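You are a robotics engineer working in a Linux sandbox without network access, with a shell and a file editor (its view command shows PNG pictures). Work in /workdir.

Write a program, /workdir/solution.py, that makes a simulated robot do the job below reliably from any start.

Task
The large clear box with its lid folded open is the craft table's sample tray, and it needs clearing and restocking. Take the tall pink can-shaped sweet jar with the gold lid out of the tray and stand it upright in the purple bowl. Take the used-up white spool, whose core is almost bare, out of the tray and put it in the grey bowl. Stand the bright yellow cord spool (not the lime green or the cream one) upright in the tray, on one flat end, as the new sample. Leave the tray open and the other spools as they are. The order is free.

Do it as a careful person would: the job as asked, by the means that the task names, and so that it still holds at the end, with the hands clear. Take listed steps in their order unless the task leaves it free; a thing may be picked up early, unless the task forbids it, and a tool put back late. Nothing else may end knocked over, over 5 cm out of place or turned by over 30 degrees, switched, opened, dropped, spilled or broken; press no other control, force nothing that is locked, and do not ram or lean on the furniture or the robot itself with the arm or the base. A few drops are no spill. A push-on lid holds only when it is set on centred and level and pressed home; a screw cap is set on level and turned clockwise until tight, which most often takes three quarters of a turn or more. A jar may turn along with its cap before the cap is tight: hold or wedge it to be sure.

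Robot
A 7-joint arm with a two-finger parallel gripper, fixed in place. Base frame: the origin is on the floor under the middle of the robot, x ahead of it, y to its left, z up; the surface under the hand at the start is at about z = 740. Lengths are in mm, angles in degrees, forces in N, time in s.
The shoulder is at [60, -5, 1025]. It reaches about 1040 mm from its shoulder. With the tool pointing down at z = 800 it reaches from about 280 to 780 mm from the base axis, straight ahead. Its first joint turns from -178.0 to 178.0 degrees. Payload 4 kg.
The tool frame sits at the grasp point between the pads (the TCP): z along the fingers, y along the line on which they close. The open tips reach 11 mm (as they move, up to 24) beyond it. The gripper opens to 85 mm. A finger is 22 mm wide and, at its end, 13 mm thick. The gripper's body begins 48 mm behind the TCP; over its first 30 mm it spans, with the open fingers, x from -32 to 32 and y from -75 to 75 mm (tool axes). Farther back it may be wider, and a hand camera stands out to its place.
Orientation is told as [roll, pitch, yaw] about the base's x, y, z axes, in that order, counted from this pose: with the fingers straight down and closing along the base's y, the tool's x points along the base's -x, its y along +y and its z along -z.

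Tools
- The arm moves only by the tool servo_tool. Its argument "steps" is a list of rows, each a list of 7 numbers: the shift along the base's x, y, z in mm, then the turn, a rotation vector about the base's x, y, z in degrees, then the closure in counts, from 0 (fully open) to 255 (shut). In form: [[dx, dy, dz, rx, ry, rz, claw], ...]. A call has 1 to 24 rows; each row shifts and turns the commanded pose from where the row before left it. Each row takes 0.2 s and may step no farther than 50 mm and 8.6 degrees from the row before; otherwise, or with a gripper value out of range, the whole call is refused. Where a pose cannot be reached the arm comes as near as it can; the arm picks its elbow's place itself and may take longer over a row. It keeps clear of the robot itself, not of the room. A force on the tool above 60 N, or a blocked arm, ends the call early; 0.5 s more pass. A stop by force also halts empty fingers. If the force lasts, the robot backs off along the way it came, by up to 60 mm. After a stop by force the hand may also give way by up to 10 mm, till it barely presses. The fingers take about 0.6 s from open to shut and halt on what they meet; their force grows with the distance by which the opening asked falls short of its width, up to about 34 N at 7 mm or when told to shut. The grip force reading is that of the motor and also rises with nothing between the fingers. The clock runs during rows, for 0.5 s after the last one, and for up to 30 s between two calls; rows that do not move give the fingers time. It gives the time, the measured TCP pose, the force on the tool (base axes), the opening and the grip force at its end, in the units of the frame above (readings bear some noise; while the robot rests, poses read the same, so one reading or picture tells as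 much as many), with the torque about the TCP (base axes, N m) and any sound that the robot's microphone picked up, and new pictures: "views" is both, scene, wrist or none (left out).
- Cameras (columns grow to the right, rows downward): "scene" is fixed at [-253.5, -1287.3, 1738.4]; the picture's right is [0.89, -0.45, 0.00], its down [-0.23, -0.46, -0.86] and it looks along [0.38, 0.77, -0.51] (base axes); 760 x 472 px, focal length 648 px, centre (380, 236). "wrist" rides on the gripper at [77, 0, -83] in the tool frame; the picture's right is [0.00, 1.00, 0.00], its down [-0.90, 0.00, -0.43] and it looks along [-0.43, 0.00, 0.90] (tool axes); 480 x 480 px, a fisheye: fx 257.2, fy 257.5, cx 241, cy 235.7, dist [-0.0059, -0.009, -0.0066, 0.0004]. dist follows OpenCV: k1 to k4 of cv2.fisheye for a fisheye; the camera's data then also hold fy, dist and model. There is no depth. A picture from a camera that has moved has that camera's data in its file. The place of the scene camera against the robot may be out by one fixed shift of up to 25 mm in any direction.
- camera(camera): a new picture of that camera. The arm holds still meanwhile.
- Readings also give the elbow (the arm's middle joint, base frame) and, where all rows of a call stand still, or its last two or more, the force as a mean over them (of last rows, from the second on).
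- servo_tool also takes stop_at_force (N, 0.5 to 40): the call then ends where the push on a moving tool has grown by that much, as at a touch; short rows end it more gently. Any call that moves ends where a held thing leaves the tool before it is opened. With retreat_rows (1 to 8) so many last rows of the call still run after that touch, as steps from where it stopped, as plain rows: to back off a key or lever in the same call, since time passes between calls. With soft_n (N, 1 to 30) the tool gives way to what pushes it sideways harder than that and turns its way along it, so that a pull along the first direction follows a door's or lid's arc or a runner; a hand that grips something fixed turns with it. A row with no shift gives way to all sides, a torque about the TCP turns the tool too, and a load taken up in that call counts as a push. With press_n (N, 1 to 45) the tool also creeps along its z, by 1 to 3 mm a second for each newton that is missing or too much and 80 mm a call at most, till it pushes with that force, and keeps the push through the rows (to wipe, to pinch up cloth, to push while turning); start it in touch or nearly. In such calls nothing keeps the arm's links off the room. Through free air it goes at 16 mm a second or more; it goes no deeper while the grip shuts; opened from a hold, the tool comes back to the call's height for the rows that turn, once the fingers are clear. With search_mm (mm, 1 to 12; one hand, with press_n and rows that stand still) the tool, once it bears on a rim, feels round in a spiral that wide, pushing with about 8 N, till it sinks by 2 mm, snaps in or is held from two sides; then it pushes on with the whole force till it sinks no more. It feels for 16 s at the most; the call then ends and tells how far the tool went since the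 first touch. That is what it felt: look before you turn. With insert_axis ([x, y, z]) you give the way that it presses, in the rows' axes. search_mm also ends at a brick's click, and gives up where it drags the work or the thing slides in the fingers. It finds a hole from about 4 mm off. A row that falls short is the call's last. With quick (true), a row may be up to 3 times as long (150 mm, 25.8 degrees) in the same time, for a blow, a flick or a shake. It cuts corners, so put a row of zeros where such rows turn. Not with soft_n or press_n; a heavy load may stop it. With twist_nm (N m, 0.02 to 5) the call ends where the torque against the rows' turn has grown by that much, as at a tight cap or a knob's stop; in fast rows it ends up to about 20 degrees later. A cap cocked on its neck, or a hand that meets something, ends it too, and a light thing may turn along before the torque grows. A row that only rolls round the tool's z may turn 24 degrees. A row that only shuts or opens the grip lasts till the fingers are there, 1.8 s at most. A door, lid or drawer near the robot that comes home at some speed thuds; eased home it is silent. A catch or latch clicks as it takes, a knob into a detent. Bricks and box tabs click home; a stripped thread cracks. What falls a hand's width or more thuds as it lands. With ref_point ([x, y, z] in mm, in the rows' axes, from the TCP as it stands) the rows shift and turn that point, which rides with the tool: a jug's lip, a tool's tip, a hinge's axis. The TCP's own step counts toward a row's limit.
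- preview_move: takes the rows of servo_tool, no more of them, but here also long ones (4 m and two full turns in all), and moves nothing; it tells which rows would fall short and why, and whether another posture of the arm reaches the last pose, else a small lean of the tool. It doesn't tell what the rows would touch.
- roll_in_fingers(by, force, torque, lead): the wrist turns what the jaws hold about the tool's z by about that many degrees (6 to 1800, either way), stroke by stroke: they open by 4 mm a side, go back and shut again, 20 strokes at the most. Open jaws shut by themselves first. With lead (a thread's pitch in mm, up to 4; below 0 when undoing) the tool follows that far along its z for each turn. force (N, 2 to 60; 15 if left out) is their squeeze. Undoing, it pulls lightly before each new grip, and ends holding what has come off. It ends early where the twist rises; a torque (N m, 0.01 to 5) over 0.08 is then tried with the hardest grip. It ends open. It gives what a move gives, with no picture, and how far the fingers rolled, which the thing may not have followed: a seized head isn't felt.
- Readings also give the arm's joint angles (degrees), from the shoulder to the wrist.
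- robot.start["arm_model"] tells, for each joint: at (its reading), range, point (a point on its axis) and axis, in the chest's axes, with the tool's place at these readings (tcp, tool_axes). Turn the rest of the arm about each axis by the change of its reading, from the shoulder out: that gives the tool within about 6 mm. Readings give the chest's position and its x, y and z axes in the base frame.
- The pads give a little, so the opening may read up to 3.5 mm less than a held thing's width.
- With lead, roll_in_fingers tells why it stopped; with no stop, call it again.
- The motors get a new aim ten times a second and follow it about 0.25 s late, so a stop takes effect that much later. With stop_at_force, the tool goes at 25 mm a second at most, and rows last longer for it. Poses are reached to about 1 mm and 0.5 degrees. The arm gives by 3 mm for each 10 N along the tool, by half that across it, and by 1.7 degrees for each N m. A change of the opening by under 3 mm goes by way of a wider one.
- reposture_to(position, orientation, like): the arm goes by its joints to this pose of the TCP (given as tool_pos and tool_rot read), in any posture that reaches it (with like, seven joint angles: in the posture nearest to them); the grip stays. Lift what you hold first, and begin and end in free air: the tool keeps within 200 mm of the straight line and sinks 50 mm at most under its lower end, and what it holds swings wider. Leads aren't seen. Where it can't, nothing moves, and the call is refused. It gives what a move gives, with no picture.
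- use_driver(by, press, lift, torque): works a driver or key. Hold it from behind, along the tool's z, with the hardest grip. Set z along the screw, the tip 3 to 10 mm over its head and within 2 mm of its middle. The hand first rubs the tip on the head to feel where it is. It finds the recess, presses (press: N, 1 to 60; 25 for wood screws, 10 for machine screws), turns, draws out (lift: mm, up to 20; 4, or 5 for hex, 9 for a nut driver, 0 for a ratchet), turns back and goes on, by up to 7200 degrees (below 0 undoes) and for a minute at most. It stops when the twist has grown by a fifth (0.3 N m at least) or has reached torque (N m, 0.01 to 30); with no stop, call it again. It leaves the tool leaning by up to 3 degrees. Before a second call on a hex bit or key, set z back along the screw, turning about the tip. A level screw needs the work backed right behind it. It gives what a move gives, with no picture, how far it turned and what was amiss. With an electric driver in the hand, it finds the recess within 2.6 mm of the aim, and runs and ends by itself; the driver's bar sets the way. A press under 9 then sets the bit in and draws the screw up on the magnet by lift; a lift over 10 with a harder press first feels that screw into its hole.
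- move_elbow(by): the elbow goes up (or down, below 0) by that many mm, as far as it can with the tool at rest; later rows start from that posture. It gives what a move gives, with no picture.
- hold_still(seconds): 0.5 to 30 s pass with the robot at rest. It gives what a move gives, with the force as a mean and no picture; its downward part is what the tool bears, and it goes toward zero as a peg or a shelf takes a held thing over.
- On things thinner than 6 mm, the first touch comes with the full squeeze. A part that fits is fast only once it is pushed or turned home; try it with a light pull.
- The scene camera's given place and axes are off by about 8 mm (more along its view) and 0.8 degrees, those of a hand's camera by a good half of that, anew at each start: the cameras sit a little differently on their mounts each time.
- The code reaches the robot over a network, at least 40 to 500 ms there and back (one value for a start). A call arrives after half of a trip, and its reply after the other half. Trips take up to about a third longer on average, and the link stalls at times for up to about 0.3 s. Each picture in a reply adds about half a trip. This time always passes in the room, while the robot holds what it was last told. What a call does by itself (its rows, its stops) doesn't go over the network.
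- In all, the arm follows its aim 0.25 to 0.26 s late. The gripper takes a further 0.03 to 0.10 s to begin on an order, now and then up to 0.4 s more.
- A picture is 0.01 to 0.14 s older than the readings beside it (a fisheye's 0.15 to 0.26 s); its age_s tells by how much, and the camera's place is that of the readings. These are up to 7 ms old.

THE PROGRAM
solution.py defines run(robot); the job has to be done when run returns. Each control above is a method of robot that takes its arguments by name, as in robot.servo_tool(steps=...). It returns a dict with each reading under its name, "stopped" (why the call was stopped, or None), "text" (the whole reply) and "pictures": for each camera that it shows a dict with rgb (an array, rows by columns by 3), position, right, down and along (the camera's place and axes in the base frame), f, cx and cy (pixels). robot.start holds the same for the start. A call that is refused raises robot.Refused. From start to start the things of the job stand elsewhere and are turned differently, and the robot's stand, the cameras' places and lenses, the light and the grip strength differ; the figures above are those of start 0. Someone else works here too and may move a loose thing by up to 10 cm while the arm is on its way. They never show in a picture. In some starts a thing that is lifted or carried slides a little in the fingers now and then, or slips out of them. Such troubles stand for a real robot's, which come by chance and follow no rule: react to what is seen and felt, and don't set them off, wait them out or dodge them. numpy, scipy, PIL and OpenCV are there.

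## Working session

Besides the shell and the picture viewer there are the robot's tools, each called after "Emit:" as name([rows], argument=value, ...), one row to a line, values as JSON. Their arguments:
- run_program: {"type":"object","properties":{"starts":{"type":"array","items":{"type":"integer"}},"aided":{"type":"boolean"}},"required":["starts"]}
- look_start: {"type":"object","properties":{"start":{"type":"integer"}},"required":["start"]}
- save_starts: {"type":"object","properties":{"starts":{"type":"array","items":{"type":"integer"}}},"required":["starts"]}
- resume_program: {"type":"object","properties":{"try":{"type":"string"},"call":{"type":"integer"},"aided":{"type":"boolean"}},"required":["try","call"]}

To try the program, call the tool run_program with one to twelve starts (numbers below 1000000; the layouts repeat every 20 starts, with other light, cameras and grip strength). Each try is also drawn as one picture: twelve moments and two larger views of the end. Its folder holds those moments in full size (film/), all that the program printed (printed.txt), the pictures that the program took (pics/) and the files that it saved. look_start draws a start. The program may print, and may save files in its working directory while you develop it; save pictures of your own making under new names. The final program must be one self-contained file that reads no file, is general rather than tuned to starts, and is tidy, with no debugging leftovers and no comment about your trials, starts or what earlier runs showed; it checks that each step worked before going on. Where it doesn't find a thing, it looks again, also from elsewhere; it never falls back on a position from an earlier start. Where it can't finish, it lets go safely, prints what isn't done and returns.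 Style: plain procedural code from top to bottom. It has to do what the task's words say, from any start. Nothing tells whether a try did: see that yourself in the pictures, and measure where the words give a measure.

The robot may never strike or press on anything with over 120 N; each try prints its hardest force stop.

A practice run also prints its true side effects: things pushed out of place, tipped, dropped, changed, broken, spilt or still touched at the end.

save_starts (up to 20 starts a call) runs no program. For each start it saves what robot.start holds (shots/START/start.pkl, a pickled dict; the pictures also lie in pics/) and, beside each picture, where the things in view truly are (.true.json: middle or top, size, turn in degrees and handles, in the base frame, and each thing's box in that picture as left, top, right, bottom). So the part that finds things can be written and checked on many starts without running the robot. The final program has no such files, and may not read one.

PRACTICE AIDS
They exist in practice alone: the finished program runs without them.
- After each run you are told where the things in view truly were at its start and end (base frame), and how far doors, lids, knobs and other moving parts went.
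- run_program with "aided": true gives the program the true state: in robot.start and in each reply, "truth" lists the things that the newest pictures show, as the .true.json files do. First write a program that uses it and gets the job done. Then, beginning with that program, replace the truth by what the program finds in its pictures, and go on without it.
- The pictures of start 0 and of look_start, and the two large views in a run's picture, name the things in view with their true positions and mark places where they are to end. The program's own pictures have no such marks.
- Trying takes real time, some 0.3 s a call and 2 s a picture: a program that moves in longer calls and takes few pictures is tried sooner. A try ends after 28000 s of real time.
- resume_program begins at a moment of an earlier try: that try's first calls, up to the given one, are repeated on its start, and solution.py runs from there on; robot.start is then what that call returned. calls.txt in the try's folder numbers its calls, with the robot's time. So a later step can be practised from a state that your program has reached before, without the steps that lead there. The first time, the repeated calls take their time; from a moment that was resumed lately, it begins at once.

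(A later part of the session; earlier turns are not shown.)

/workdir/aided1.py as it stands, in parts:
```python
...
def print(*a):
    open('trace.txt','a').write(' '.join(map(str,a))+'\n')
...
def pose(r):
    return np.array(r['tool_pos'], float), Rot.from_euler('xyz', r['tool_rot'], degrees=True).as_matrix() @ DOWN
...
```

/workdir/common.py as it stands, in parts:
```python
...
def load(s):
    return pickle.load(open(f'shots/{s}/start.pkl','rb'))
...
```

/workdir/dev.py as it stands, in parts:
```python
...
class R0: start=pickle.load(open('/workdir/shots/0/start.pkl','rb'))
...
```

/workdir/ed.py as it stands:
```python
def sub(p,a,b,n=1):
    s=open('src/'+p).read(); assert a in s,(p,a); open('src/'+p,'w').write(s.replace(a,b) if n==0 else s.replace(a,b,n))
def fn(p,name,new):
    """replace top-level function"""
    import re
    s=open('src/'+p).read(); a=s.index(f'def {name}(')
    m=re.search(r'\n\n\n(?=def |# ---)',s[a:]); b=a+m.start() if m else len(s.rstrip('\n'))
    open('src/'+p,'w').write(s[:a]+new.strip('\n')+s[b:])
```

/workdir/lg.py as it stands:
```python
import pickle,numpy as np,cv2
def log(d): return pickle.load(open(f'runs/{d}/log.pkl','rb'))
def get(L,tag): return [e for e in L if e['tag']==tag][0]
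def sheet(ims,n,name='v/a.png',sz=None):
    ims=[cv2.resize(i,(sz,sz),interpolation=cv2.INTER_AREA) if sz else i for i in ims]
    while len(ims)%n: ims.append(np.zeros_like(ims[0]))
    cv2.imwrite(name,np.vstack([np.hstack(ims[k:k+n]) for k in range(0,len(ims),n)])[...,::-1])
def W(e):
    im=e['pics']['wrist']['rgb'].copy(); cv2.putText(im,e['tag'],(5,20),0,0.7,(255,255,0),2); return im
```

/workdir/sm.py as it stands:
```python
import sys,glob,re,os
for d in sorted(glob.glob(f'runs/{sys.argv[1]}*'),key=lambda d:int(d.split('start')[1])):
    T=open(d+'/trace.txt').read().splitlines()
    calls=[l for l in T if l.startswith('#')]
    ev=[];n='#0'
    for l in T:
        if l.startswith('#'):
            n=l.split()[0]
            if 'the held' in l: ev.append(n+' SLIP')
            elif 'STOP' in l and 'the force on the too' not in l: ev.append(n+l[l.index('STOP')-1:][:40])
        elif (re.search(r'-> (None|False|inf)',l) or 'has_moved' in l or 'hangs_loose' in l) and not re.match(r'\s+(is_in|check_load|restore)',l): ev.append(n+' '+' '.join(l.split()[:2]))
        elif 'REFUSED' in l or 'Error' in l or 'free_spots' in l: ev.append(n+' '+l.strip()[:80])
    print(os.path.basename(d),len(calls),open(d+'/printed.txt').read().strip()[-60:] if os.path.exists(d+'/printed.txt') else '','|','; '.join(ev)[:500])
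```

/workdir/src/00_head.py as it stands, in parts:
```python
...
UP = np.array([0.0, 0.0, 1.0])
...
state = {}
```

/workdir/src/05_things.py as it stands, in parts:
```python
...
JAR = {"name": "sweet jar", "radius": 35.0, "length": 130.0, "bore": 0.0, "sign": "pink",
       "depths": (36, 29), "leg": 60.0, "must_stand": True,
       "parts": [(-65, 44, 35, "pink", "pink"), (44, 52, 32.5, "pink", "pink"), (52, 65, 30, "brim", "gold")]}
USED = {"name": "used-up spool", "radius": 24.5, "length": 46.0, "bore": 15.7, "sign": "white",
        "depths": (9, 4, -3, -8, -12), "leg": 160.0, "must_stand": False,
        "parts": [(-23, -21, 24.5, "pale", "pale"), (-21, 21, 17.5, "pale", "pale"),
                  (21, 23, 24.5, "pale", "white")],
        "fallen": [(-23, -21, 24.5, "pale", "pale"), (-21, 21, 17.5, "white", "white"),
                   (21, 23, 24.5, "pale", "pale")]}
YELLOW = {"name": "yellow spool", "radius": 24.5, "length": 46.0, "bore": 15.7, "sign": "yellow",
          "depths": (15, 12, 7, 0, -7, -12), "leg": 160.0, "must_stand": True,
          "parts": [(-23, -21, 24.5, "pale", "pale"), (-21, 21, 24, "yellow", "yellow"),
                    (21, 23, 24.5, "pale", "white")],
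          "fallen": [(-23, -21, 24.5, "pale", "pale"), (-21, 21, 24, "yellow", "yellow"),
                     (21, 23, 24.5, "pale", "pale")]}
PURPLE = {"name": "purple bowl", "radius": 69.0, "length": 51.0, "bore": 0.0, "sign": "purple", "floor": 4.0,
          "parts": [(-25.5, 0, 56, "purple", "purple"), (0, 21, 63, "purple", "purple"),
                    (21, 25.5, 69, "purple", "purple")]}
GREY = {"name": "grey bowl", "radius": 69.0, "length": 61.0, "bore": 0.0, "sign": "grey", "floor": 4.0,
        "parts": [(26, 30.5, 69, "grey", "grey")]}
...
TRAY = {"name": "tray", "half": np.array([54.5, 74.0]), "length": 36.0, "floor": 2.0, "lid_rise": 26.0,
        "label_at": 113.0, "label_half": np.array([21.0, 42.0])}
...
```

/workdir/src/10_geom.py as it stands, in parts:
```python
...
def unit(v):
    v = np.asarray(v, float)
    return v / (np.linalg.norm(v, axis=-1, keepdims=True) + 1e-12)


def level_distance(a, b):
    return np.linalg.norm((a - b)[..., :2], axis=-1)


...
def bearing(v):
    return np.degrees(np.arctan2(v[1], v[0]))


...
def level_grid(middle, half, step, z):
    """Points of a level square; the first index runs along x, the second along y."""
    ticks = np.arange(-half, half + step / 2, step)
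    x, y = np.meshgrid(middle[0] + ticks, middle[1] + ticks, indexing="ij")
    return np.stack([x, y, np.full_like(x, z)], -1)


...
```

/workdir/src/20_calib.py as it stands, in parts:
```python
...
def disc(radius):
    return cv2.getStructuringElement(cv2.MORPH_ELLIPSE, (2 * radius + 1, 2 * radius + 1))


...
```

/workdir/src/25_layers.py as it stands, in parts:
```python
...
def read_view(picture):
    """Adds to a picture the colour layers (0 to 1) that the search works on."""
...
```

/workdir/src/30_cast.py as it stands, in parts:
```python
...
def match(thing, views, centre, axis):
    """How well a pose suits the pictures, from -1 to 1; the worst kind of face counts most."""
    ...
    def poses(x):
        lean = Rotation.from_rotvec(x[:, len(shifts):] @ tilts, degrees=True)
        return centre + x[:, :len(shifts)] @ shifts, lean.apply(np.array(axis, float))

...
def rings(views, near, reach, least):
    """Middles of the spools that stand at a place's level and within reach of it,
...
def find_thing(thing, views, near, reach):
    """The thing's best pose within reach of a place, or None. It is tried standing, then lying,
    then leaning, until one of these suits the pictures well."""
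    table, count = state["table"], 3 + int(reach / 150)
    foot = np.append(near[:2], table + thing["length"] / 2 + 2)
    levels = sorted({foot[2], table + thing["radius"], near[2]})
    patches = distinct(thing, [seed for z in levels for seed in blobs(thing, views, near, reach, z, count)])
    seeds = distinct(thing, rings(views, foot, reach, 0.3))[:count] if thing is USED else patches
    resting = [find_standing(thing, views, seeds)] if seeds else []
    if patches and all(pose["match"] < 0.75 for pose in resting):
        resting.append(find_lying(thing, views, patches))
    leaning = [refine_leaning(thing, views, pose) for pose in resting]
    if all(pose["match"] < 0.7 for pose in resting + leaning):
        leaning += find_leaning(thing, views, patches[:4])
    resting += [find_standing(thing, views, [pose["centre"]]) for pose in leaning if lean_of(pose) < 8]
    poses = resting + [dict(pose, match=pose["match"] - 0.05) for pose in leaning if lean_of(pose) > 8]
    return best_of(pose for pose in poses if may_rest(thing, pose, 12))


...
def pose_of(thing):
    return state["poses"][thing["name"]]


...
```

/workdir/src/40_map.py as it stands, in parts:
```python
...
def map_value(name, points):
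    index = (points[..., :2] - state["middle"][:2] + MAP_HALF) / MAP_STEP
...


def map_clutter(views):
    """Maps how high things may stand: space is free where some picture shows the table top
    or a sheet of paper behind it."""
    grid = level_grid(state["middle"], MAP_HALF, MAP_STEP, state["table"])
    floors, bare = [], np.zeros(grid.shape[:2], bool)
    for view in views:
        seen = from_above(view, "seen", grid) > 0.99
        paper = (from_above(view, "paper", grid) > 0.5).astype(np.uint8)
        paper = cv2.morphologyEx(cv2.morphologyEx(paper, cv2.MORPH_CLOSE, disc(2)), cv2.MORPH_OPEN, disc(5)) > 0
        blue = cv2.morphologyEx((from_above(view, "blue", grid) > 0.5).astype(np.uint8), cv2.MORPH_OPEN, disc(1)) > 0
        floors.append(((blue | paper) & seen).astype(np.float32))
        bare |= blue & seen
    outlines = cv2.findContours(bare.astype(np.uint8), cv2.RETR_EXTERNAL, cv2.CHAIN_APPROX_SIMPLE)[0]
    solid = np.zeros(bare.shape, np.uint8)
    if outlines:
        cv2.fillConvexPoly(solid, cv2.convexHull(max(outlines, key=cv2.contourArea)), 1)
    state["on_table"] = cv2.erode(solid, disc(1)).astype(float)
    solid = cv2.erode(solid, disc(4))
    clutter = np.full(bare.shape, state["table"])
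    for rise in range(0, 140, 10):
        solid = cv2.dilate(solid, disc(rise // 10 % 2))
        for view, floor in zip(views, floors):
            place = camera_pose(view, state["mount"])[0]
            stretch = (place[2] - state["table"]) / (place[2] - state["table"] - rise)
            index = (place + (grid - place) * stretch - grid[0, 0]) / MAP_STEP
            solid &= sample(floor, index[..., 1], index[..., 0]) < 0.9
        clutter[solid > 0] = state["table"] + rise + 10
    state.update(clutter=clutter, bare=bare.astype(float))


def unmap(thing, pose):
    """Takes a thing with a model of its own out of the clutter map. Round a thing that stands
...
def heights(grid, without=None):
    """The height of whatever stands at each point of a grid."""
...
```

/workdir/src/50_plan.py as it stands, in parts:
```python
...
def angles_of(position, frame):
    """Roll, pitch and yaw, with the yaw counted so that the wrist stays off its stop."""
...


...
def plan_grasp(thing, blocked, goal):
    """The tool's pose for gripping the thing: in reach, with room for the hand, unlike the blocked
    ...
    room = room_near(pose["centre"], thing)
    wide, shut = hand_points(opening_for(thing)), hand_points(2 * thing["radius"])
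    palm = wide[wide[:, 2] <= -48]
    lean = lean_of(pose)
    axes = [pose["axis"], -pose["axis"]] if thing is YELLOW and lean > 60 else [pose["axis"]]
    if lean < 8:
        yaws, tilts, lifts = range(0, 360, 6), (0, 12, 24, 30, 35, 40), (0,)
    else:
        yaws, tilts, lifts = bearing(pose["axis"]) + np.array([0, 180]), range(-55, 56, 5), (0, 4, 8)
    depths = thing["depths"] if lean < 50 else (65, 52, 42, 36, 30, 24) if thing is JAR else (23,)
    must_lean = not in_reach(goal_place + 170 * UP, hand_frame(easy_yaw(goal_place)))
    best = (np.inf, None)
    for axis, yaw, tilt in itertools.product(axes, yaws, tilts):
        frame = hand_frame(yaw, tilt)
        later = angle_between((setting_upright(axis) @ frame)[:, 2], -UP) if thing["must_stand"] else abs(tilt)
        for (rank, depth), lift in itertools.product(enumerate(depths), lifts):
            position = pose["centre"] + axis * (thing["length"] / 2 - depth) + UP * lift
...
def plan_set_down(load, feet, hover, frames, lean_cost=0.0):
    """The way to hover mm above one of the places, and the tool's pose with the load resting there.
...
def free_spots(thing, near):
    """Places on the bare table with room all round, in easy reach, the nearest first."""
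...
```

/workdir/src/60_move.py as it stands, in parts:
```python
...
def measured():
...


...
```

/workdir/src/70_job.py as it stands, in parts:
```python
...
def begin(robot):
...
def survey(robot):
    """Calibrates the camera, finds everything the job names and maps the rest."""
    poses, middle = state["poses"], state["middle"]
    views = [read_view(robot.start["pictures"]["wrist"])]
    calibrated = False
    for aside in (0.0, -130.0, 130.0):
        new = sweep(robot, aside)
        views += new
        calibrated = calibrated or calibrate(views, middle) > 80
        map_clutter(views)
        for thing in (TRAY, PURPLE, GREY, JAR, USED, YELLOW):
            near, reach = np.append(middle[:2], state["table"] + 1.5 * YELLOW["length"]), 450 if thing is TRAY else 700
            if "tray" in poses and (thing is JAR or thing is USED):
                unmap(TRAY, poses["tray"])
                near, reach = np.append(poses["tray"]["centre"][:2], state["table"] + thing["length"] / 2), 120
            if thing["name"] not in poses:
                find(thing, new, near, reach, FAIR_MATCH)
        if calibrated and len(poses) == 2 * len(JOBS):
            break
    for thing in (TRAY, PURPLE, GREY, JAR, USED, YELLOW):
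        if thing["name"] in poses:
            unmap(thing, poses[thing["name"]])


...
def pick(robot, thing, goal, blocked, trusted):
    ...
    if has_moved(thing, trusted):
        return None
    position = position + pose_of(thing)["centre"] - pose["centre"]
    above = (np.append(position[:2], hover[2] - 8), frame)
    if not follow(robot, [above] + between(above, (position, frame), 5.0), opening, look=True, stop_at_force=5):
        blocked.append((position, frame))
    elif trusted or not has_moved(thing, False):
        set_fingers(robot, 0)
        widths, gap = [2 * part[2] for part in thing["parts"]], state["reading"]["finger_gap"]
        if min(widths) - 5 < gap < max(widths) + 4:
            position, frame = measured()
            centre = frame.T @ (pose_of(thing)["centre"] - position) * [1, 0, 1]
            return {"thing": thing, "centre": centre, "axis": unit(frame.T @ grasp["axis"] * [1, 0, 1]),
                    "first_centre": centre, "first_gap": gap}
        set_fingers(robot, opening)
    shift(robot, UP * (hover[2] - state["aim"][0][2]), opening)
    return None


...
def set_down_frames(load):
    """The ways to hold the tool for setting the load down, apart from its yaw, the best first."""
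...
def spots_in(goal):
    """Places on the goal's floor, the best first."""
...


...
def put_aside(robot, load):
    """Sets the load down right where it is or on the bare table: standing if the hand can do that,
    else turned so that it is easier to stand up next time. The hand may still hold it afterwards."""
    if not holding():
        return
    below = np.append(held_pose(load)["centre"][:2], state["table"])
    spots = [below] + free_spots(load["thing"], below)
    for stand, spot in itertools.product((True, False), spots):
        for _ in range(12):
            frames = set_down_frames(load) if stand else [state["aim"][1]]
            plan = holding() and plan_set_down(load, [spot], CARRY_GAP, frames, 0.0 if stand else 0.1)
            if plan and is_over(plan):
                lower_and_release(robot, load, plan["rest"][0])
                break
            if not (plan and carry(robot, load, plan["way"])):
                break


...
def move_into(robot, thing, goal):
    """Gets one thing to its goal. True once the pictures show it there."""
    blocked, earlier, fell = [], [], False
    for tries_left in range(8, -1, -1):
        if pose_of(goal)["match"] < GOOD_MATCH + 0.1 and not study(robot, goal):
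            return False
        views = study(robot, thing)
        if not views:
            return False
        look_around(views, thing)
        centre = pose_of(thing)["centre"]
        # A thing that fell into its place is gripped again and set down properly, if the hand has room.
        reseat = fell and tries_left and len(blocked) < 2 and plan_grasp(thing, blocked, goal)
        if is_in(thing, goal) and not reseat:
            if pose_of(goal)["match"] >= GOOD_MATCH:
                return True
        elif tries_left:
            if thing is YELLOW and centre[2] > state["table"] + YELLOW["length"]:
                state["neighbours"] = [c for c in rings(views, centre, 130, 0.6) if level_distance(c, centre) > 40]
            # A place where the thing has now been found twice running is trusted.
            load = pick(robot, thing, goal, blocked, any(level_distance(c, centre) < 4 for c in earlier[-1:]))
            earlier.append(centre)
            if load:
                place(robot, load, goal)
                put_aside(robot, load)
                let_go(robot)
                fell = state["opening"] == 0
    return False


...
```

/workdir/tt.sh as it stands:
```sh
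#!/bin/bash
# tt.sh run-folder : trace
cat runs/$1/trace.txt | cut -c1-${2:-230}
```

Emit:
run_program(starts=[2,3,9,10,11,12], aided=true)

```text
start 2: the program ran to its end; ended at 262 s after 63 calls; force stops 0; side effects: none; picture: runs/013_start2/film.png
truly, at the start (base frame, mm): sealed fruit drop jar middle [320.0, 93.0, 807.0], turned -90.0 degrees; kit bowl middle [393.0, 454.0, 765.0], turned -16.0 degrees; used-up cord spool middle [320.0, 17.0, 765.0], turned -90.0 degrees; slop bowl middle [271.0, -229.0, 770.0], turned -87.0 degrees; cord spool middle [882.0, 165.0, 808.0], turned -90.0 degrees; card box middle [320.0, 60.0, 758.0], turned -90.0 degrees; card box lid middle [432.0, 60.0, 783.0], turned to 170.0 degrees (shut 0.0, open 170.0)
truly, at the end (base frame, mm): sealed fruit drop jar middle [391.0, 452.0, 809.0], turned -90.0 degrees; kit bowl middle [393.0, 454.0, 765.0], turned -16.0 degrees; used-up cord spool middle [273.0, -229.0, 767.0], turned -90.0 degrees; slop bowl middle [271.0, -229.0, 770.0], turned -87.0 degrees; cord spool middle [317.0, 60.0, 765.0], turned -147.0 degrees; card box middle [320.0, 60.0, 758.0], turned -90.0 degrees; card box lid middle [431.0, 60.0, 783.0], turned to 170.0 degrees (shut 0.0, open 170.0)
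truly, parts that move: card box lid turns from 0 (shut) to 170 (open) degrees: 170 at the start, 170 to 170 on the way, 170 at the end; second jig outer clip lever turns from -2 (shut) to 24 (open) degrees: -2 at the start, -2 to -2 on the way, -2 at the end; second jig sliding post slides from 0 (shut) to 140 (open) mm: 0 at the start, 0 to 0 on the way, 0 at the end; second jig inner clip lever turns from -2 (shut) to 24 (open) degrees: -2 at the start, -2 to -2 on the way, -2 at the end; second jig wing nut turns from 0 (shut) to 180 (open) degrees: 0 at the start, 0 to 0 on the way, 0 at the end; first jig outer clip lever turns from -2 (shut) to 24 (open) degrees: -2 at the start, -2 to -2 on the way, -2 at the end; first jig sliding post slides from 0 (shut) to 140 (open) mm: 0 at the start, 0 to 0 on the way, 0 at the end; red pliers arm turns from 0 (shut) to 10 (open) degrees: -0 at the start, -0 to -0 on the way, -0 at the end
Done: the tray is cleared and restocked.

start 3: the program ran to its end; ended at 273 s after 63 calls; force stops 0; side effects: none; picture: runs/013_start3/film.png
truly, at the start (base frame, mm): sealed fruit drop jar middle [320.0, 93.0, 807.0], turned -90.0 degrees; kit bowl middle [395.0, 560.0, 765.0], turned -107.0 degrees; used-up cord spool middle [320.0, 17.0, 765.0], turned -90.0 degrees; slop bowl middle [331.0, -315.0, 770.0], turned 100.0 degrees; cord spool middle [882.0, 165.0, 808.0], turned -90.0 degrees; card box middle [320.0, 60.0, 758.0], turned -90.0 degrees; second jig outer clip lever middle [595.0, -10.0, 829.0], turned to -2.0 degrees (shut -2.0, open 24.0); letter clip middle [612.0, -5.0, 839.0], turned 15.0 degrees; card box lid middle [432.0, 60.0, 783.0], turned to 170.0 degrees (shut 0.0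, open 170.0); workshop card middle [600.0, -260.0, 740.0], turned -85.0 degrees; bracelet jig middle [696.0, 18.0, 784.0], turned 15.0 degrees; second jig sliding post middle [727.0, 27.0, 784.0], slid to 0.0 (shut 0.0, open 140.0); rubber stamp middle [730.0, -270.0, 775.0], turned -84.0 degrees
truly, at the end (base frame, mm): sealed fruit drop jar middle [395.0, 561.0, 809.0], turned -91.0 degrees; kit bowl middle [395.0, 560.0, 765.0], turned -107.0 degrees; used-up cord spool middle [331.0, -316.0, 767.0], turned -90.0 degrees; slop bowl middle [331.0, -315.0, 770.0], turned 100.0 degrees; cord spool middle [882.0, 165.0, 808.0], turned -90.0 degrees; card box middle [320.0, 60.0, 758.0], turned -90.0 degrees; workshop card middle [585.0, -400.0, 740.0], turned -97.0 degrees; workshop card middle [600.0, -260.0, 740.0], turned -85.0 degrees
truly, parts that move: second jig outer clip lever turns from -2 (shut) to 24 (open) degrees: -2 at the start, -2 to -2 on the way, -2 at the end; card box lid turns from 0 (shut) to 170 (open) degrees: 170 at the start, 170 to 170 on the way, 170 at the end; second jig sliding post slides from 0 (shut) to 140 (open) mm: 0 at the start, 0 to 0 on the way, 0 at the end; second jig inner clip lever turns from -2 (shut) to 24 (open) degrees: -2 at the start, -2 to -2 on the way, -2 at the end; second jig wing nut turns from 0 (shut) to 180 (open) degrees: 0 at the start, 0 to 0 on the way, 0 at the end; first jig outer clip lever turns from -2 (shut) to 24 (open) degrees: -2 at the start, -2 to -2 on the way, -2 at the end; first jig sliding post slides from 0 (shut) to 140 (open) mm: 0 at the start, 0 to 0 on the way, 0 at the end; red pliers arm turns from 0 (shut) to 10 (open) degrees: -0 at the start, -0 to -0 on the way, -0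 at the end
Not done: the yellow spool is not in the tray as asked.

start 9: the program ran to its end; ended at 305 s after 63 calls; force stops 0; side effects: none; picture: runs/013_start9/film.png
truly, at the start (base frame, mm): sealed fruit drop jar middle [320.0, 93.0, 807.0], turned -90.0 degrees; kit bowl middle [264.0, 307.0, 765.0], turned 18.0 degrees; used-up cord spool middle [320.0, 17.0, 765.0], turned -90.0 degrees; slop bowl middle [259.0, -287.0, 770.0], turned -102.0 degrees; cord spool middle [882.0, 165.0, 808.0], turned -90.0 degrees; card box middle [320.0, 60.0, 758.0], turned -90.0 degrees; second jig outer clip lever middle [595.0, -10.0, 829.0], turned to -2.0 degrees (shut -2.0, open 24.0); workshop card middle [600.0, -260.0, 740.0], turned -85.0 degrees; letter clip middle [612.0, -5.0, 839.0], turned 15.0 degrees; workshop card middle [585.0, -400.0, 740.0], turned -97.0 degrees; rubber stamp middle [730.0, -270.0, 775.0], turned -84.0 degrees; card box lid middle [432.0, 60.0, 783.0], turned to 170.0 degrees (shut 0.0, open 170.0); pencil middle [690.0, -410.0, 744.0], turned -82.0 degrees; bracelet jig middle [696.0, 18.0, 784.0], turned 15.0 degrees; second jig sliding post middle [727.0, 27.0, 784.0], slid to 0.0 (shut 0.0, open 140.0); spare clip lever middle [591.0, -528.0, 752.0], turned to -35.0 degrees (shut -35.0, open 24.0)
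truly, at the end (base frame, mm): sealed fruit drop jar middle [261.0, 305.0, 809.0], turned -90.0 degrees; kit bowl middle [264.0, 307.0, 765.0], turned 18.0 degrees; used-up cord spool middle [262.0, -285.0, 767.0], turned -90.0 degrees; slop bowl middle [259.0, -287.0, 770.0], turned -102.0 degrees; cord spool middle [882.0, 165.0, 808.0], turned -90.0 degrees; card box middle [320.0, 60.0, 758.0], turned -90.0 degrees
truly, parts that move: second jig outer clip lever turns from -2 (shut) to 24 (open) degrees: -2 at the start, -2 to -2 on the way, -2 at the end; card box lid turns from 0 (shut) to 170 (open) degrees: 170 at the start, 170 to 170 on the way, 170 at the end; second jig sliding post slides from 0 (shut) to 140 (open) mm: 0 at the start, 0 to 0 on the way, 0 at the end; spare clip lever turns from -35 (shut) to 24 (open) degrees: -35 at the start, -35 to -35 on the way, -35 at the end; second jig inner clip lever turns from -2 (shut) to 24 (open) degrees: -2 at the start, -2 to -2 on the way, -2 at the end; second jig wing nut turns from 0 (shut) to 180 (open) degrees: 0 at the start, 0 to 0 on the way, 0 at the end; first jig outer clip lever turns from -2 (shut) to 24 (open) degrees: -2 at the start, -2 to -2 on the way, -2 at the end; first jig sliding post slides from 0 (shut) to 140 (open) mm: 0 at the start, 0 to 0 on the way, 0 at the end
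Not done: the yellow spool is not in the tray as asked.

start 10: the program ran to its end; ended at 237 s after 55 calls; force stops 0; side effects: none; picture: runs/013_start10/film.png
truly, at the start (base frame, mm): sealed fruit drop jar middle [320.0, 143.0, 807.0], turned -90.0 degrees; kit bowl middle [387.0, 332.0, 765.0], turned 177.0 degrees; used-up cord spool middle [320.0, 67.0, 765.0], turned -90.0 degrees; slop bowl middle [441.0, -161.0, 770.0], turned 45.0 degrees; cord spool middle [882.0, 215.0, 808.0], turned -90.0 degrees; card box middle [320.0, 110.0, 758.0], turned -90.0 degrees; card box lid middle [432.0, 110.0, 783.0], turned to 170.0 degrees (shut 0.0, open 170.0); second jig outer clip lever middle [595.0, 40.0, 829.0], turned to -2.0 degrees (shut -2.0, open 24.0); letter clip middle [612.0, 45.0, 839.0], turned 15.0 degrees; complex bracelet instruction sheet middle [670.0, 248.0, 740.0]; simple bracelet instruction sheet middle [670.0, 251.0, 740.0]; first jig outer clip lever middle [641.0, 490.0, 829.0], turned to -2.0 degrees (shut -2.0, open 24.0); letter clip middle [656.0, 480.0, 839.0], turned -34.0 degrees; braid bracelet instruction sheet middle [673.0, 304.0, 741.0]; bracelet jig middle [697.0, 68.0, 784.0], turned 15.0 degrees
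truly, at the end (base frame, mm): sealed fruit drop jar middle [389.0, 333.0, 809.0], turned -88.0 degrees; kit bowl middle [387.0, 332.0, 765.0], turned 177.0 degrees; used-up cord spool middle [443.0, -161.0, 767.0], turned -90.0 degrees; slop bowl middle [441.0, -161.0, 770.0], turned 45.0 degrees; cord spool middle [321.0, 109.0, 765.0], turned -140.0 degrees; card box middle [320.0, 110.0, 758.0], turned -90.0 degrees; workshop card middle [600.0, -210.0, 740.0], turned -85.0 degrees; workshop card middle [585.0, -350.0, 740.0], turned -97.0 degrees; second jig outer clip lever middle [595.0, 40.0, 829.0], turned to -2.0 degrees (shut -2.0, open 24.0); spare clip lever middle [591.0, -478.0, 752.0], turned to -35.0 degrees (shut -35.0, open 24.0); letter clip middle [597.0, -489.0, 762.0], turned -65.0 degrees; letter clip middle [612.0, 45.0, 839.0], turned 15.0 degrees; pencil middle [690.0, -360.0, 744.0], turned -82.0 degrees; rubber stamp middle [730.0, -220.0, 775.0], turned -84.0 degrees; card box lid middle [432.0, 110.0, 783.0], turned to 170.0 degrees (shut 0.0, open 170.0); dial middle [560.0, -570.0, 788.0], turned to 0.0 degrees (shut 0.0, open 355.0)
truly, parts that move: card box lid turns from 0 (shut) to 170 (open) degrees: 170 at the start, 170 to 170 on the way, 170 at the end; second jig outer clip lever turns from -2 (shut) to 24 (open) degrees: -2 at the start, -2 to -2 on the way, -2 at the end; first jig outer clip lever turns from -2 (shut) to 24 (open) degrees: -2 at the start, -2 to -2 on the way, -2 at the end; spare clip lever turns from -35 (shut) to 24 (open) degrees: -35 at the start, -35 to -35 on the way, -35 at the end; second jig sliding post slides from 0 (shut) to 140 (open) mm: 0 at the start, 0 to 0 on the way, 0 at the end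; second jig inner clip lever turns from -2 (shut) to 24 (open) degrees: -2 at the start, -2 to -2 on the way, -2 at the end; second jig wing nut turns from 0 (shut) to 180 (open) degrees: 0 at the start, 0 to 0 on the way, 0 at the end; first jig inner clip lever turns from -2 (shut) to 24 (open) degrees: -2 at the start, -2 to -2 on the way, -2 at the end
Done: the tray is cleared and restocked.

start 11: the program ran to its end; ended at 374 s after 76 calls; force stops 0; side effects: spool yellow tipped; picture: runs/013_start11/film.png
truly, at the start (base frame, mm): sealed fruit drop jar middle [320.0, 93.0, 807.0], turned -90.0 degrees; kit bowl middle [298.0, 319.0, 765.0], turned 111.0 degrees; used-up cord spool middle [320.0, 17.0, 765.0], turned -90.0 degrees; slop bowl middle [437.0, -402.0, 770.0], turned 133.0 degrees; cord spool middle [882.0, 165.0, 808.0], turned -90.0 degrees; card box middle [320.0, 60.0, 758.0], turned -90.0 degrees; card box lid middle [432.0, 60.0, 783.0], turned to 170.0 degrees (shut 0.0, open 170.0); second jig outer clip lever middle [595.0, -10.0, 829.0], turned to -2.0 degrees (shut -2.0, open 24.0); letter clip middle [612.0, -5.0, 839.0], turned 15.0 degrees; bracelet jig middle [696.0, 18.0, 784.0], turned 15.0 degrees; complex bracelet instruction sheet middle [670.0, 198.0, 740.0]; simple bracelet instruction sheet middle [670.0, 201.0, 740.0]; braid bracelet instruction sheet middle [673.0, 254.0, 741.0]; second jig sliding post middle [727.0, 27.0, 784.0], slid to 0.0 (shut 0.0, open 140.0); second jig inner clip lever middle [781.0, 41.0, 829.0], turned to -2.0 degrees (shut -2.0, open 24.0); first jig outer clip lever middle [641.0, 440.0, 829.0], turned to -2.0 degrees (shut -2.0, open 24.0)
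truly, at the end (base frame, mm): sealed fruit drop jar middle [298.0, 319.0, 809.0], turned -92.0 degrees; kit bowl middle [298.0, 319.0, 765.0], turned 111.0 degrees; used-up cord spool middle [438.0, -401.0, 767.0], turned -90.0 degrees; slop bowl middle [437.0, -402.0, 770.0], turned 133.0 degrees; cord spool middle [533.0, 85.0, 765.0], turned 7.0 degrees; card box middle [320.0, 60.0, 758.0], turned -90.0 degrees; workshop card middle [585.0, -400.0, 740.0], turned -97.0 degrees; spare clip lever middle [591.0, -528.0, 752.0], turned to -35.0 degrees (shut -35.0, open 24.0); dial middle [560.0, -620.0, 788.0], turned to 0.0 degrees (shut 0.0, open 355.0); letter clip middle [597.0, -539.0, 762.0], turned -65.0 degrees; session timer middle [560.0, -620.0, 757.0], turned -90.0 degrees; workshop card middle [600.0, -260.0, 740.0], turned -85.0 degrees; pencil middle [690.0, -410.0, 744.0], turned -82.0 degrees
truly, parts that move: card box lid turns from 0 (shut) to 170 (open) degrees: 170 at the start, 170 to 170 on the way, 170 at the end; second jig outer clip lever turns from -2 (shut) to 24 (open) degrees: -2 at the start, -2 to -2 on the way, -2 at the end; second jig sliding post slides from 0 (shut) to 140 (open) mm: 0 at the start, 0 to 0 on the way, 0 at the end; second jig inner clip lever turns from -2 (shut) to 24 (open) degrees: -2 at the start, -2 to -2 on the way, -2 at the end; first jig outer clip lever turns from -2 (shut) to 24 (open) degrees: -2 at the start, -2 to -2 on the way, -2 at the end; second jig wing nut turns from 0 (shut) to 180 (open) degrees: 0 at the start, 0 to 0 on the way, 0 at the end; first jig sliding post slides from 0 (shut) to 140 (open) mm: 0 at the start, 0 to 0 on the way, 0 at the end; red pliers arm turns from 0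 (shut) to 10 (open) degrees: -0 at the start, -0 to -0 on the way, -0 at the end
Not done: the yellow spool is not in the tray as asked.

start 12: the program ran to its end; ended at 324 s after 77 calls; force stops 0; side effects: none; picture: runs/013_start12/film.png
truly, at the start (base frame, mm): sealed fruit drop jar middle [320.0, 93.0, 807.0], turned -90.0 degrees; kit bowl middle [287.0, 261.0, 765.0], turned 72.0 degrees; used-up cord spool middle [320.0, 17.0, 765.0], turned -90.0 degrees; slop bowl middle [266.0, -166.0, 770.0], turned 114.0 degrees; cord spool middle [882.0, 165.0, 808.0], turned -90.0 degrees; card box middle [320.0, 60.0, 758.0], turned -90.0 degrees; first jig outer clip lever middle [641.0, 440.0, 829.0], turned to -2.0 degrees (shut -2.0, open 24.0); letter clip middle [656.0, 430.0, 839.0], turned -34.0 degrees; card box lid middle [432.0, 60.0, 783.0], turned to 170.0 degrees (shut 0.0, open 170.0); orange braided sample middle [533.0, 511.0, 742.0]; braid bracelet instruction sheet middle [673.0, 254.0, 741.0]; bracelet jig middle [728.0, 381.0, 784.0], turned -34.0 degrees; simple bracelet instruction sheet middle [670.0, 201.0, 740.0]; complex bracelet instruction sheet middle [670.0, 198.0, 740.0]; first jig sliding post middle [755.0, 363.0, 784.0], slid to 0.0 (shut 0.0, open 140.0); first jig inner clip lever middle [801.0, 332.0, 829.0], turned to -2.0 degrees (shut -2.0, open 24.0)
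truly, at the end (base frame, mm): sealed fruit drop jar middle [286.0, 259.0, 809.0], turned -90.0 degrees; kit bowl middle [287.0, 261.0, 765.0], turned 72.0 degrees; used-up cord spool middle [263.0, -168.0, 767.0], turned -87.0 degrees; slop bowl middle [266.0, -166.0, 770.0], turned 114.0 degrees; cord spool middle [319.0, 63.0, 765.0], turned -158.0 degrees; card box middle [320.0, 60.0, 758.0], turned -90.0 degrees; card box lid middle [431.0, 60.0, 783.0], turned to 170.0 degrees (shut 0.0, open 170.0)
truly, parts that move: first jig outer clip lever turns from -2 (shut) to 24 (open) degrees: -2 at the start, -2 to -2 on the way, -2 at the end; card box lid turns from 0 (shut) to 170 (open) degrees: 170 at the start, 170 to 170 on the way, 170 at the end; first jig sliding post slides from 0 (shut) to 140 (open) mm: 0 at the start, 0 to 0 on the way, 0 at the end; first jig inner clip lever turns from -2 (shut) to 24 (open) degrees: -2 at the start, -2 to -2 on the way, -2 at the end; second jig outer clip lever turns from -2 (shut) to 24 (open) degrees: -2 at the start, -2 to -2 on the way, -2 at the end; second jig sliding post slides from 0 (shut) to 140 (open) mm: 0 at the start, 0 to 0 on the way, 0 at the end; second jig inner clip lever turns from -2 (shut) to 24 (open) degrees: -2 at the start, -2 to -2 on the way, -2 at the end; second jig wing nut turns from 0 (shut) to 180 (open) degrees: 0 at the start, 0 to 0 on the way, 0 at the end
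Done: the tray is cleared and restocked.
```

```bash
cd /workdir && python3 sm.py 013
```

```text
013_start2 64 Done: the tray is cleared and restocked. | 
013_start3 64 Not done: the yellow spool is not in the tray as asked. | #41P plan_grasp yellow; #41P pick yellow; #43P plan_grasp yellow; #43P pick yellow; #45P plan_grasp yellow; #45P pick yellow; #47P plan_grasp yellow; #47P pick yellow; #49P plan_grasp yellow; #49P pick yellow; #51P plan_grasp yellow; #51P pick yellow; #53P plan_grasp yellow; #53P pick yellow; #55P plan_grasp yellow; #55P pick yellow; #57P move_into yellow
013_start9 64 Not done: the yellow spool is not in the tray as asked. | #23P has_moved used-up; #23P pick used-up; #41P plan_grasp yellow; #41P pick yellow; #43P plan_grasp yellow; #43P pick yellow; #45P plan_grasp yellow; #45P pick yellow; #47P plan_grasp yellow; #47P pick yellow; #49P plan_grasp yellow; #49P pick yellow; #51P plan_grasp yellow; #51P pick yellow; #53P plan_grasp yellow; #53P pick yellow; #55P plan_grasp yellow; #55P pick yellow; #57P move_into yellow
013_start10 56 Done: the tray is cleared and restocked. | 
013_start11 77 Not done: the yellow spool is not in the tray as asked. | #11P SLIP; #51P SLIP; #56P plan_grasp yellow; #56P plan_grasp yellow; #56P pick yellow; #58P plan_grasp yellow; #58P plan_grasp yellow; #58P pick yellow; #60P plan_grasp yellow; #60P plan_grasp yellow; #60P pick yellow; #62P plan_grasp yellow; #62P plan_grasp yellow; #62P pick yellow; #64P plan_grasp yellow; #64P plan_grasp yellow; #64P pick yellow; #66P plan_grasp yellow; #66P plan_grasp yellow; #66P pick yellow; #68P plan_grasp yellow; #68P plan_grasp yellow; #68P pick yellow; #70P move_into y
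013_start12 78 Done: the tray is cleared and restocked. | #11P SLIP; #18P SLIP; #35P has_moved used-up; #35P pick used-up
```

```bash
cd /workdir && ./tt.sh 013_start3 170 | sed -n '1,14p;/^#40P/,/^#42/p' | cut -c1-130; ./tt.sh 013_start9 170 | sed -n '/^#41P/,/^#42/p' | cut -c1-130;  ./tt.sh 013_start11 170 | sed -n '/^#48P/,/^#57/p' | cut -c1-130
cat >> dev.py <<'E'
def full(d):
    L=log(d);begin(R0)
    e=L[6];state['mount'],state['table']=e['mount'],e['table']
    V=[read_view(x['pics']['wrist']) for x in L[:5]];map_clutter(V);state['raw']=state['clutter'].copy()
    import re
    N={'tray':TRAY,'purple':PURPLE,'grey':GREY,'sweet':JAR,'used-up':USED,'yellow':YELLOW}
    def setp(l):
        m=re.match(r'\s+find (\S+) -> \{\[(.*?)\] (UP|\[.*?\]) (\S+)\}',l)
        if m: state['poses'][N[m[1]]['name']]=dict(centre=np.array(eval(m[2]),float),axis=UP if m[3]=='UP' else unit(eval(m[3])),match=float(m[4]))
        m=re.match(r'\s+find tray -> \{(\S+) (\S+) \[(.*?)\]',l)
        if m: state['poses']['tray']=dict(centre=np.array(eval(m[3]),float),yaw=float(m[1]),match=float(m[2]))
    T=open(f'/workdir/runs/{d}/trace.txt').read().splitlines()
    k=[i for i,l in enumerate(T) if l.startswith('#6')][0]
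    for l in T[:k]: setp(l)
    for t in (TRAY,PURPLE,GREY,JAR,USED,YELLOW): unmap(t,pose_of(t))
    def upto(tag):
        on=False
        for l in T:
            if l.startswith('#') and on: break
            if l.startswith(f'#{tag}P'): on=True
            setp(l)
        state['reading']=get(L,str(tag))['r'];state['aim']=measured()
        return [read_view(get(L,str(t))['pics']['wrist']) for t in (tag-1,tag) if any(x['tag']==str(t) for x in L)]
    return upto
def hmap(c,half=150,without=None):
    g=level_grid(c,half,.75,0.);h=heights(g,without)-state['table']
    im=cv2.applyColorMap((h.clip(0,140)*255/140).astype(np.uint8),cv2.COLORMAP_TURBO)[::-1,::-1,::-1].copy()
    cv2.circle(im,(len(im)//2,len(im)//2),33,(255,255,255),1);return im
E
cat > t9.py <<'E'
from t1 import *
o=[]
for d,tag in (('013_start3',41),('013_start9',41),('013_start11',56)):
    V=full(d)(tag);c=pose_of(YELLOW)['centre']
    if c[2]>790: state['neighbours']=[x for x in rings(V,c,130,.6) if level_distance(x,c)>40]
    print(d,pose_of(YELLOW),state['neighbours'],plan_grasp(YELLOW,[],TRAY))
    o+=[hmap(c,without=YELLOW),V[0]['rgb'],V[1]['rgb']]
sheet(o,3,sz=400)
E
python3 t9.py
```

```text
#0P start 438,-139,1078 0,0,0 g85   
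#1 repos 490,-190,1040 0,0,100 g85   
#2P  490,-190,1041 0,0,100 g85   
#3P  480,-1,1081 0,8,-180 g85   
#4P  571,60,1022 0,36,-180 g85   
#5P  489,279,1040 0,0,-95 g85   
  calibrate  -> 360 [-3,6,-10,0,-1,0]743.69 
  find tray -> {0.00 1.25 [321,60,762]}  
  find purple -> {[392,566,769] UP 0.71}  
  find grey -> {[331,-315,774] UP 0.96}  
  find sweet -> {[319,92,812] UP 0.73}  [6s]
  find used-up -> {[320,16,768] UP 0.78}  
  find yellow -> {[902,163,768] [-0.02,1.0,0.0] 0.49}  [17s]
#6P  273,170,938 0,0,-160 g85   
#40P  757,44,939 0,36,-169 g85   
#41P  724,222,937 0,36,-169 g85   
  find yellow -> {[879,163,812] UP 0.85}  
  is_in yellow tray -> False  
  plan_grasp yellow tray -> None  
  pick yellow tray -> None  
#42P  700,220,937 0,36,-169 g85   
#41P  718,228,938 0,36,-168 g86   
  find yellow -> {[881,164,809] UP 0.86}  
  is_in yellow tray -> False  
  plan_grasp yellow tray -> None  
  pick yellow tray -> None  
#42P  701,218,938 0,36,-169 g86   
#48P  882,162,844 0,30,180 g49    |cord 882,162,835 t0
#49P  744,137,880 0,30,-138 g49    |cord 743,137,871 t0
  plan_set_down  -> {([319,60,775],rpy[0, 30, -18])}  
#50P  594,110,872 0,30,-96 g49    |cord 595,110,863 t0
  plan_set_down  -> {([319,60,775],rpy[0, 30, -16])}  
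#51P  453,83,862 0,30,-55 g0 STOP row 8: the held thing left th   |cord 533,85,765 t90
#52  436,126,912 0,15,-112 g0   
#53P  420,169,936 0,0,-168 g85   
#54P  456,-8,937 0,0,-168 g85   
  find yellow -> {[532,85,766] [-0.13,0.99,0.0] 0.89}  
#55P  506,-11,936 0,6,-170 g85   
#56P  475,165,937 0,6,-170 g85   
  find yellow -> {[533,85,766] [-0.11,0.99,0.0] 0.87}  
  plan_grasp yellow tray -> None  
  is_in yellow tray -> False  
  plan_grasp yellow tray -> None  
  pick yellow tray -> None  
#57P  475,166,936 0,6,-170 g85   
013_start3 {'centre': array([879., 163., 812.]), 'axis': array([0., 0., 1.]), 'match': 0.85} [array([930., 121., 812.]), array([933. , 185.5, 812. ]), array([978. , 212.5, 812. ])] None
013_start9 {'centre': array([881., 164., 809.]), 'axis': array([0., 0., 1.]), 'match': 0.86} [array([935. , 186.5, 809. ]), array([932., 122., 809.]), array([981.5, 213.5, 809. ])] None
013_start11 {'centre': array([533.,  85., 766.]), 'axis': array([-0.11,  0.99,  0.  ]), 'match': 0.87} [] None
```

View /workdir/v/a.png

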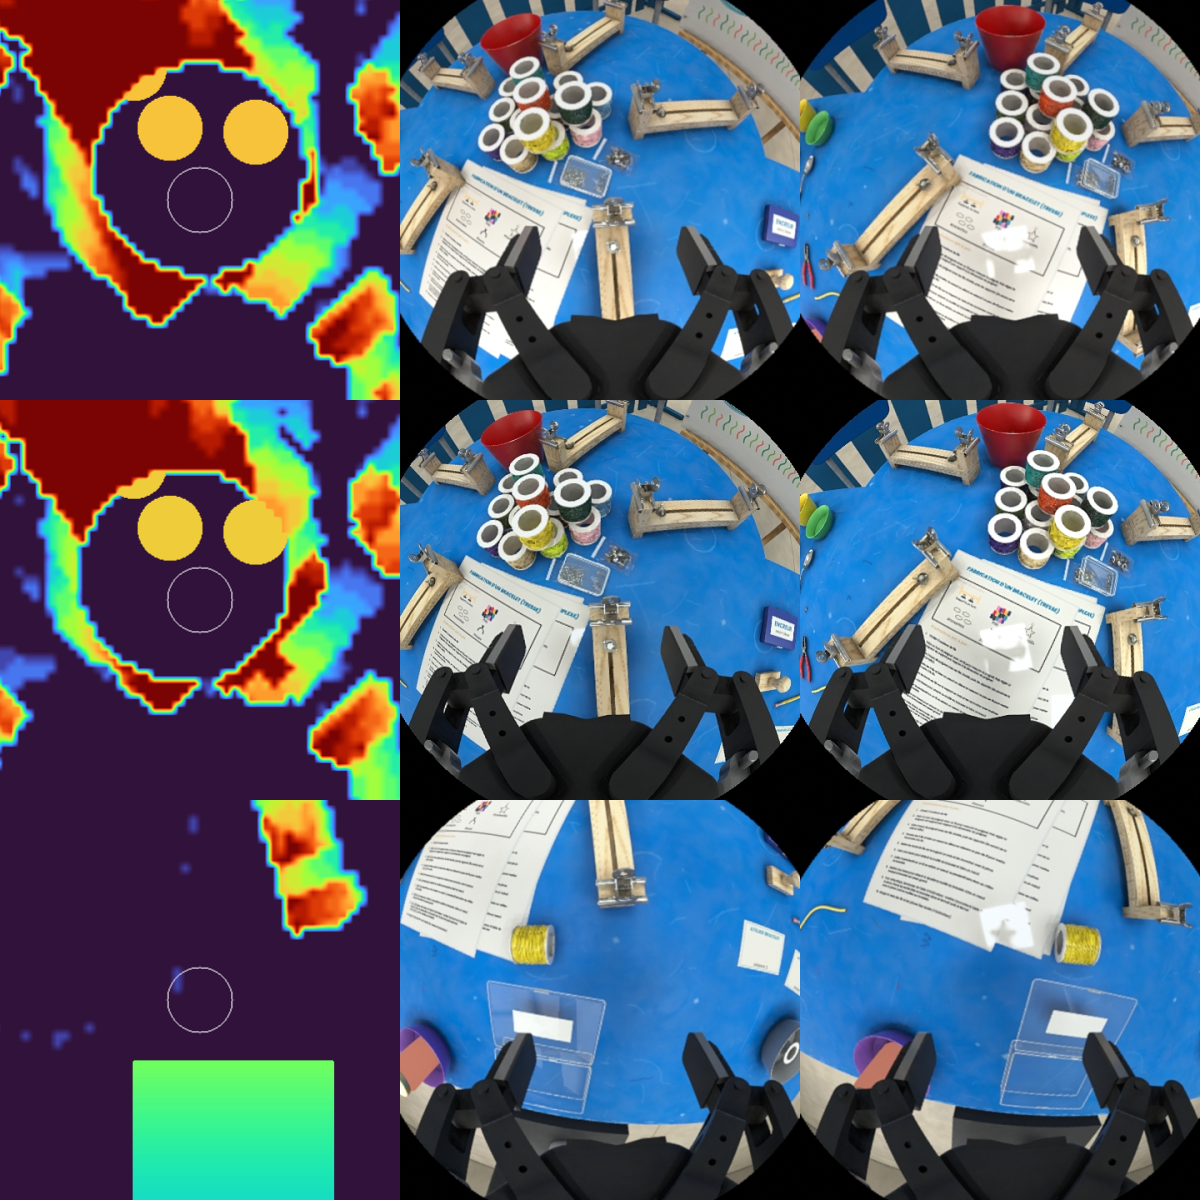

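```bash
cd /workdir && python3 - <<'E'
from ed import *
# the yellow spool is unmapped from close by
sub('70_job.py','''    for thing in (TRAY, PURPLE, GREY, JAR, USED, YELLOW):
        if thing["name"] in poses:
            unmap''','''    for thing in (TRAY, PURPLE, GREY, JAR, USED):
        if thing["name"] in poses:
            unmap''')
sub('70_job.py','''            if thing is YELLOW and centre[2] > state["table"] + YELLOW["length"]:
                state["neighbours"] = [c for c in rings(views, centre, 130, 0.6) if level_distance(c, centre) > 40]
''','''            if thing is YELLOW and not earlier and map_value("clutter", centre[None])[0] > centre[2]:
                unmap(thing, pose_of(thing))
                state["neighbours"] = [c for c in rings(views, centre, 130, 0.6) if level_distance(c, centre) > 40]
''')
sub('30_cast.py','''    levels = sorted({foot[2], table + thing["radius"], near[2]})''','''    levels = sorted({foot[2], table + thing["radius"], near[2], foot[2] + thing["length"] * (thing is YELLOW)})''')
sub('70_job.py','''near, reach = np.append(middle[:2], state["table"] + 1.5 * YELLOW["length"]), 450''','''near, reach = np.append(middle[:2], state["table"] + thing["length"] / 2), 450''')
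sub('70_job.py','''near, reach = np.append(poses["tray"]["centre"][:2], state["table"] + thing["length"] / 2), 120''','''near, reach = np.append(poses["tray"]["centre"][:2], near[2]), 120''')
sub('40_map.py','''    state.update(clutter=clutter''','''    specks = clutter < state["table"] + 35
    clutter[specks] = cv2.morphologyEx(clutter, cv2.MORPH_OPEN, disc(1))[specks]
    state.update(clutter=clutter''')
# grip across the ends
sub('50_plan.py','''        yaws, tilts, lifts = bearing(pose["axis"]) + np.array([0, 180]), range(-55, 56, 5), (0, 4, 8)''','''        # A spool that lies flat can be gripped by its ends as well.
        yaws = bearing(pose["axis"]) + np.arange(0, 360, 90 if thing["bore"] and lean > 80 else 180)
        tilts, lifts = range(-55, 56, 5), (0, 4, 8)''')
sub('70_job.py','''        widths, gap = [2 * part[2] for part in thing["parts"]], state["reading"]["finger_gap"]
        if min(widths) - 5 < gap < max(widths) + 4:
            position, frame = measured()
            centre = frame.T @ (pose_of(thing)["centre"] - position) * [1, 0, 1]
            return {"thing": thing, "centre": centre, "axis": unit(frame.T @ grasp["axis"] * [1, 0, 1]),
                    "first_centre": centre, "first_gap": gap}
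''','''        (position, frame), gap = measured(), state["reading"]["finger_gap"]
        # The closing fingers centre the thing and turn it square to themselves.
        centre, axis = frame.T @ (pose_of(thing)["centre"] - position) * [1, 0, 1], frame.T @ grasp["axis"]
        by_ends = abs(axis[1]) > 0.7
        widths = [thing["length"]] if by_ends else [2 * part[2] for part in thing["parts"]]
        if min(widths) - 5 < gap < max(widths) + 4:
            return {"thing": thing, "centre": centre, "axis": unit(axis * ([0, 1, 0] if by_ends else [1, 0, 1])),
                    "first_centre": centre, "first_gap": gap}
''')
sub('70_job.py','''    spots = [below] + free_spots(load["thing"], below)
    for stand, spot in itertools.product((True, False), spots):
''','''    spots = free_spots(load["thing"], below)
    for stand, spot in [(True, below), *itertools.product((True, False), spots)]:
''')
E
sed -i 's/for t in (TRAY,PURPLE,GREY,JAR,USED,YELLOW): unmap/for t in (TRAY,PURPLE,GREY,JAR,USED): unmap/' dev.py
cat > t9.py <<'E'
from t1 import *
import time
o=[]
for d,tag in (('013_start3',41),('013_start9',41),('013_start11',56)):
    V=full(d)(tag);c=pose_of(YELLOW)['centre']
    if c[2]>790: unmap(YELLOW,pose_of(YELLOW));state['neighbours']=[x for x in rings(V,c,130,.6) if level_distance(x,c)>40]
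    g=plan_grasp(YELLOW,[],TRAY);print(d,g['pose'][0],angles_of(*g['pose']))
    o+=[hmap(c,without=YELLOW),hmap(np.array([600,60,0.]),350,without=YELLOW)]
    state['aim']=g['pose'];state['reading']=dict(state['reading'],finger_gap=49)
    p,f=g['pose'];load=dict(thing=YELLOW,centre=f.T@(c-p),axis=f.T@g['axis'])
    t=time.time();pl=plan_set_down(load,spots_in(TRAY),60,set_down_frames(load));print(time.time()-t)
    if pl: print([(*(q+fr@load['centre']-[0,0,state['table']+23]).round().astype(int).tolist(),round(angles_of(q,fr)[2])) for q,fr in pl['way'][::2]])
sheet(o,4,sz=400)
E
python3 t9.py
```

```text
013_start3 [879. 163. 820.] [  0.  30. 180.]
0.8036713600158691
[(879, 163, 58, 180), (879, 163, 71, 180), (832, 154, 71, 175), (786, 146, 71, 170), (739, 137, 52, 165), (693, 128, 44, 160), (646, 120, 50, 155), (600, 111, 43, 150), (553, 102, 70, 145), (506, 94, 88, 140), (460, 85, 88, 135), (413, 76, 83, 130), (367, 68, 74, 125), (320, 59, 62, 120)]
013_start9 [881. 164. 817.] [  0.  30. 180.]
0.8940308094024658
[(881, 164, 56, 180), (881, 164, 69, 180), (834, 155, 69, 175), (788, 146, 91, 170), (741, 138, 73, 165), (694, 129, 46, 160), (647, 120, 26, 155), (600, 112, 43, 150), (554, 103, 70, 145), (507, 94, 88, 140), (460, 85, 88, 135), (414, 76, 83, 130), (367, 68, 75, 125), (320, 59, 62, 120)]
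013_start11 [533.  85. 770.] [  0.     0.   186.34]
0.7011075019836426
```

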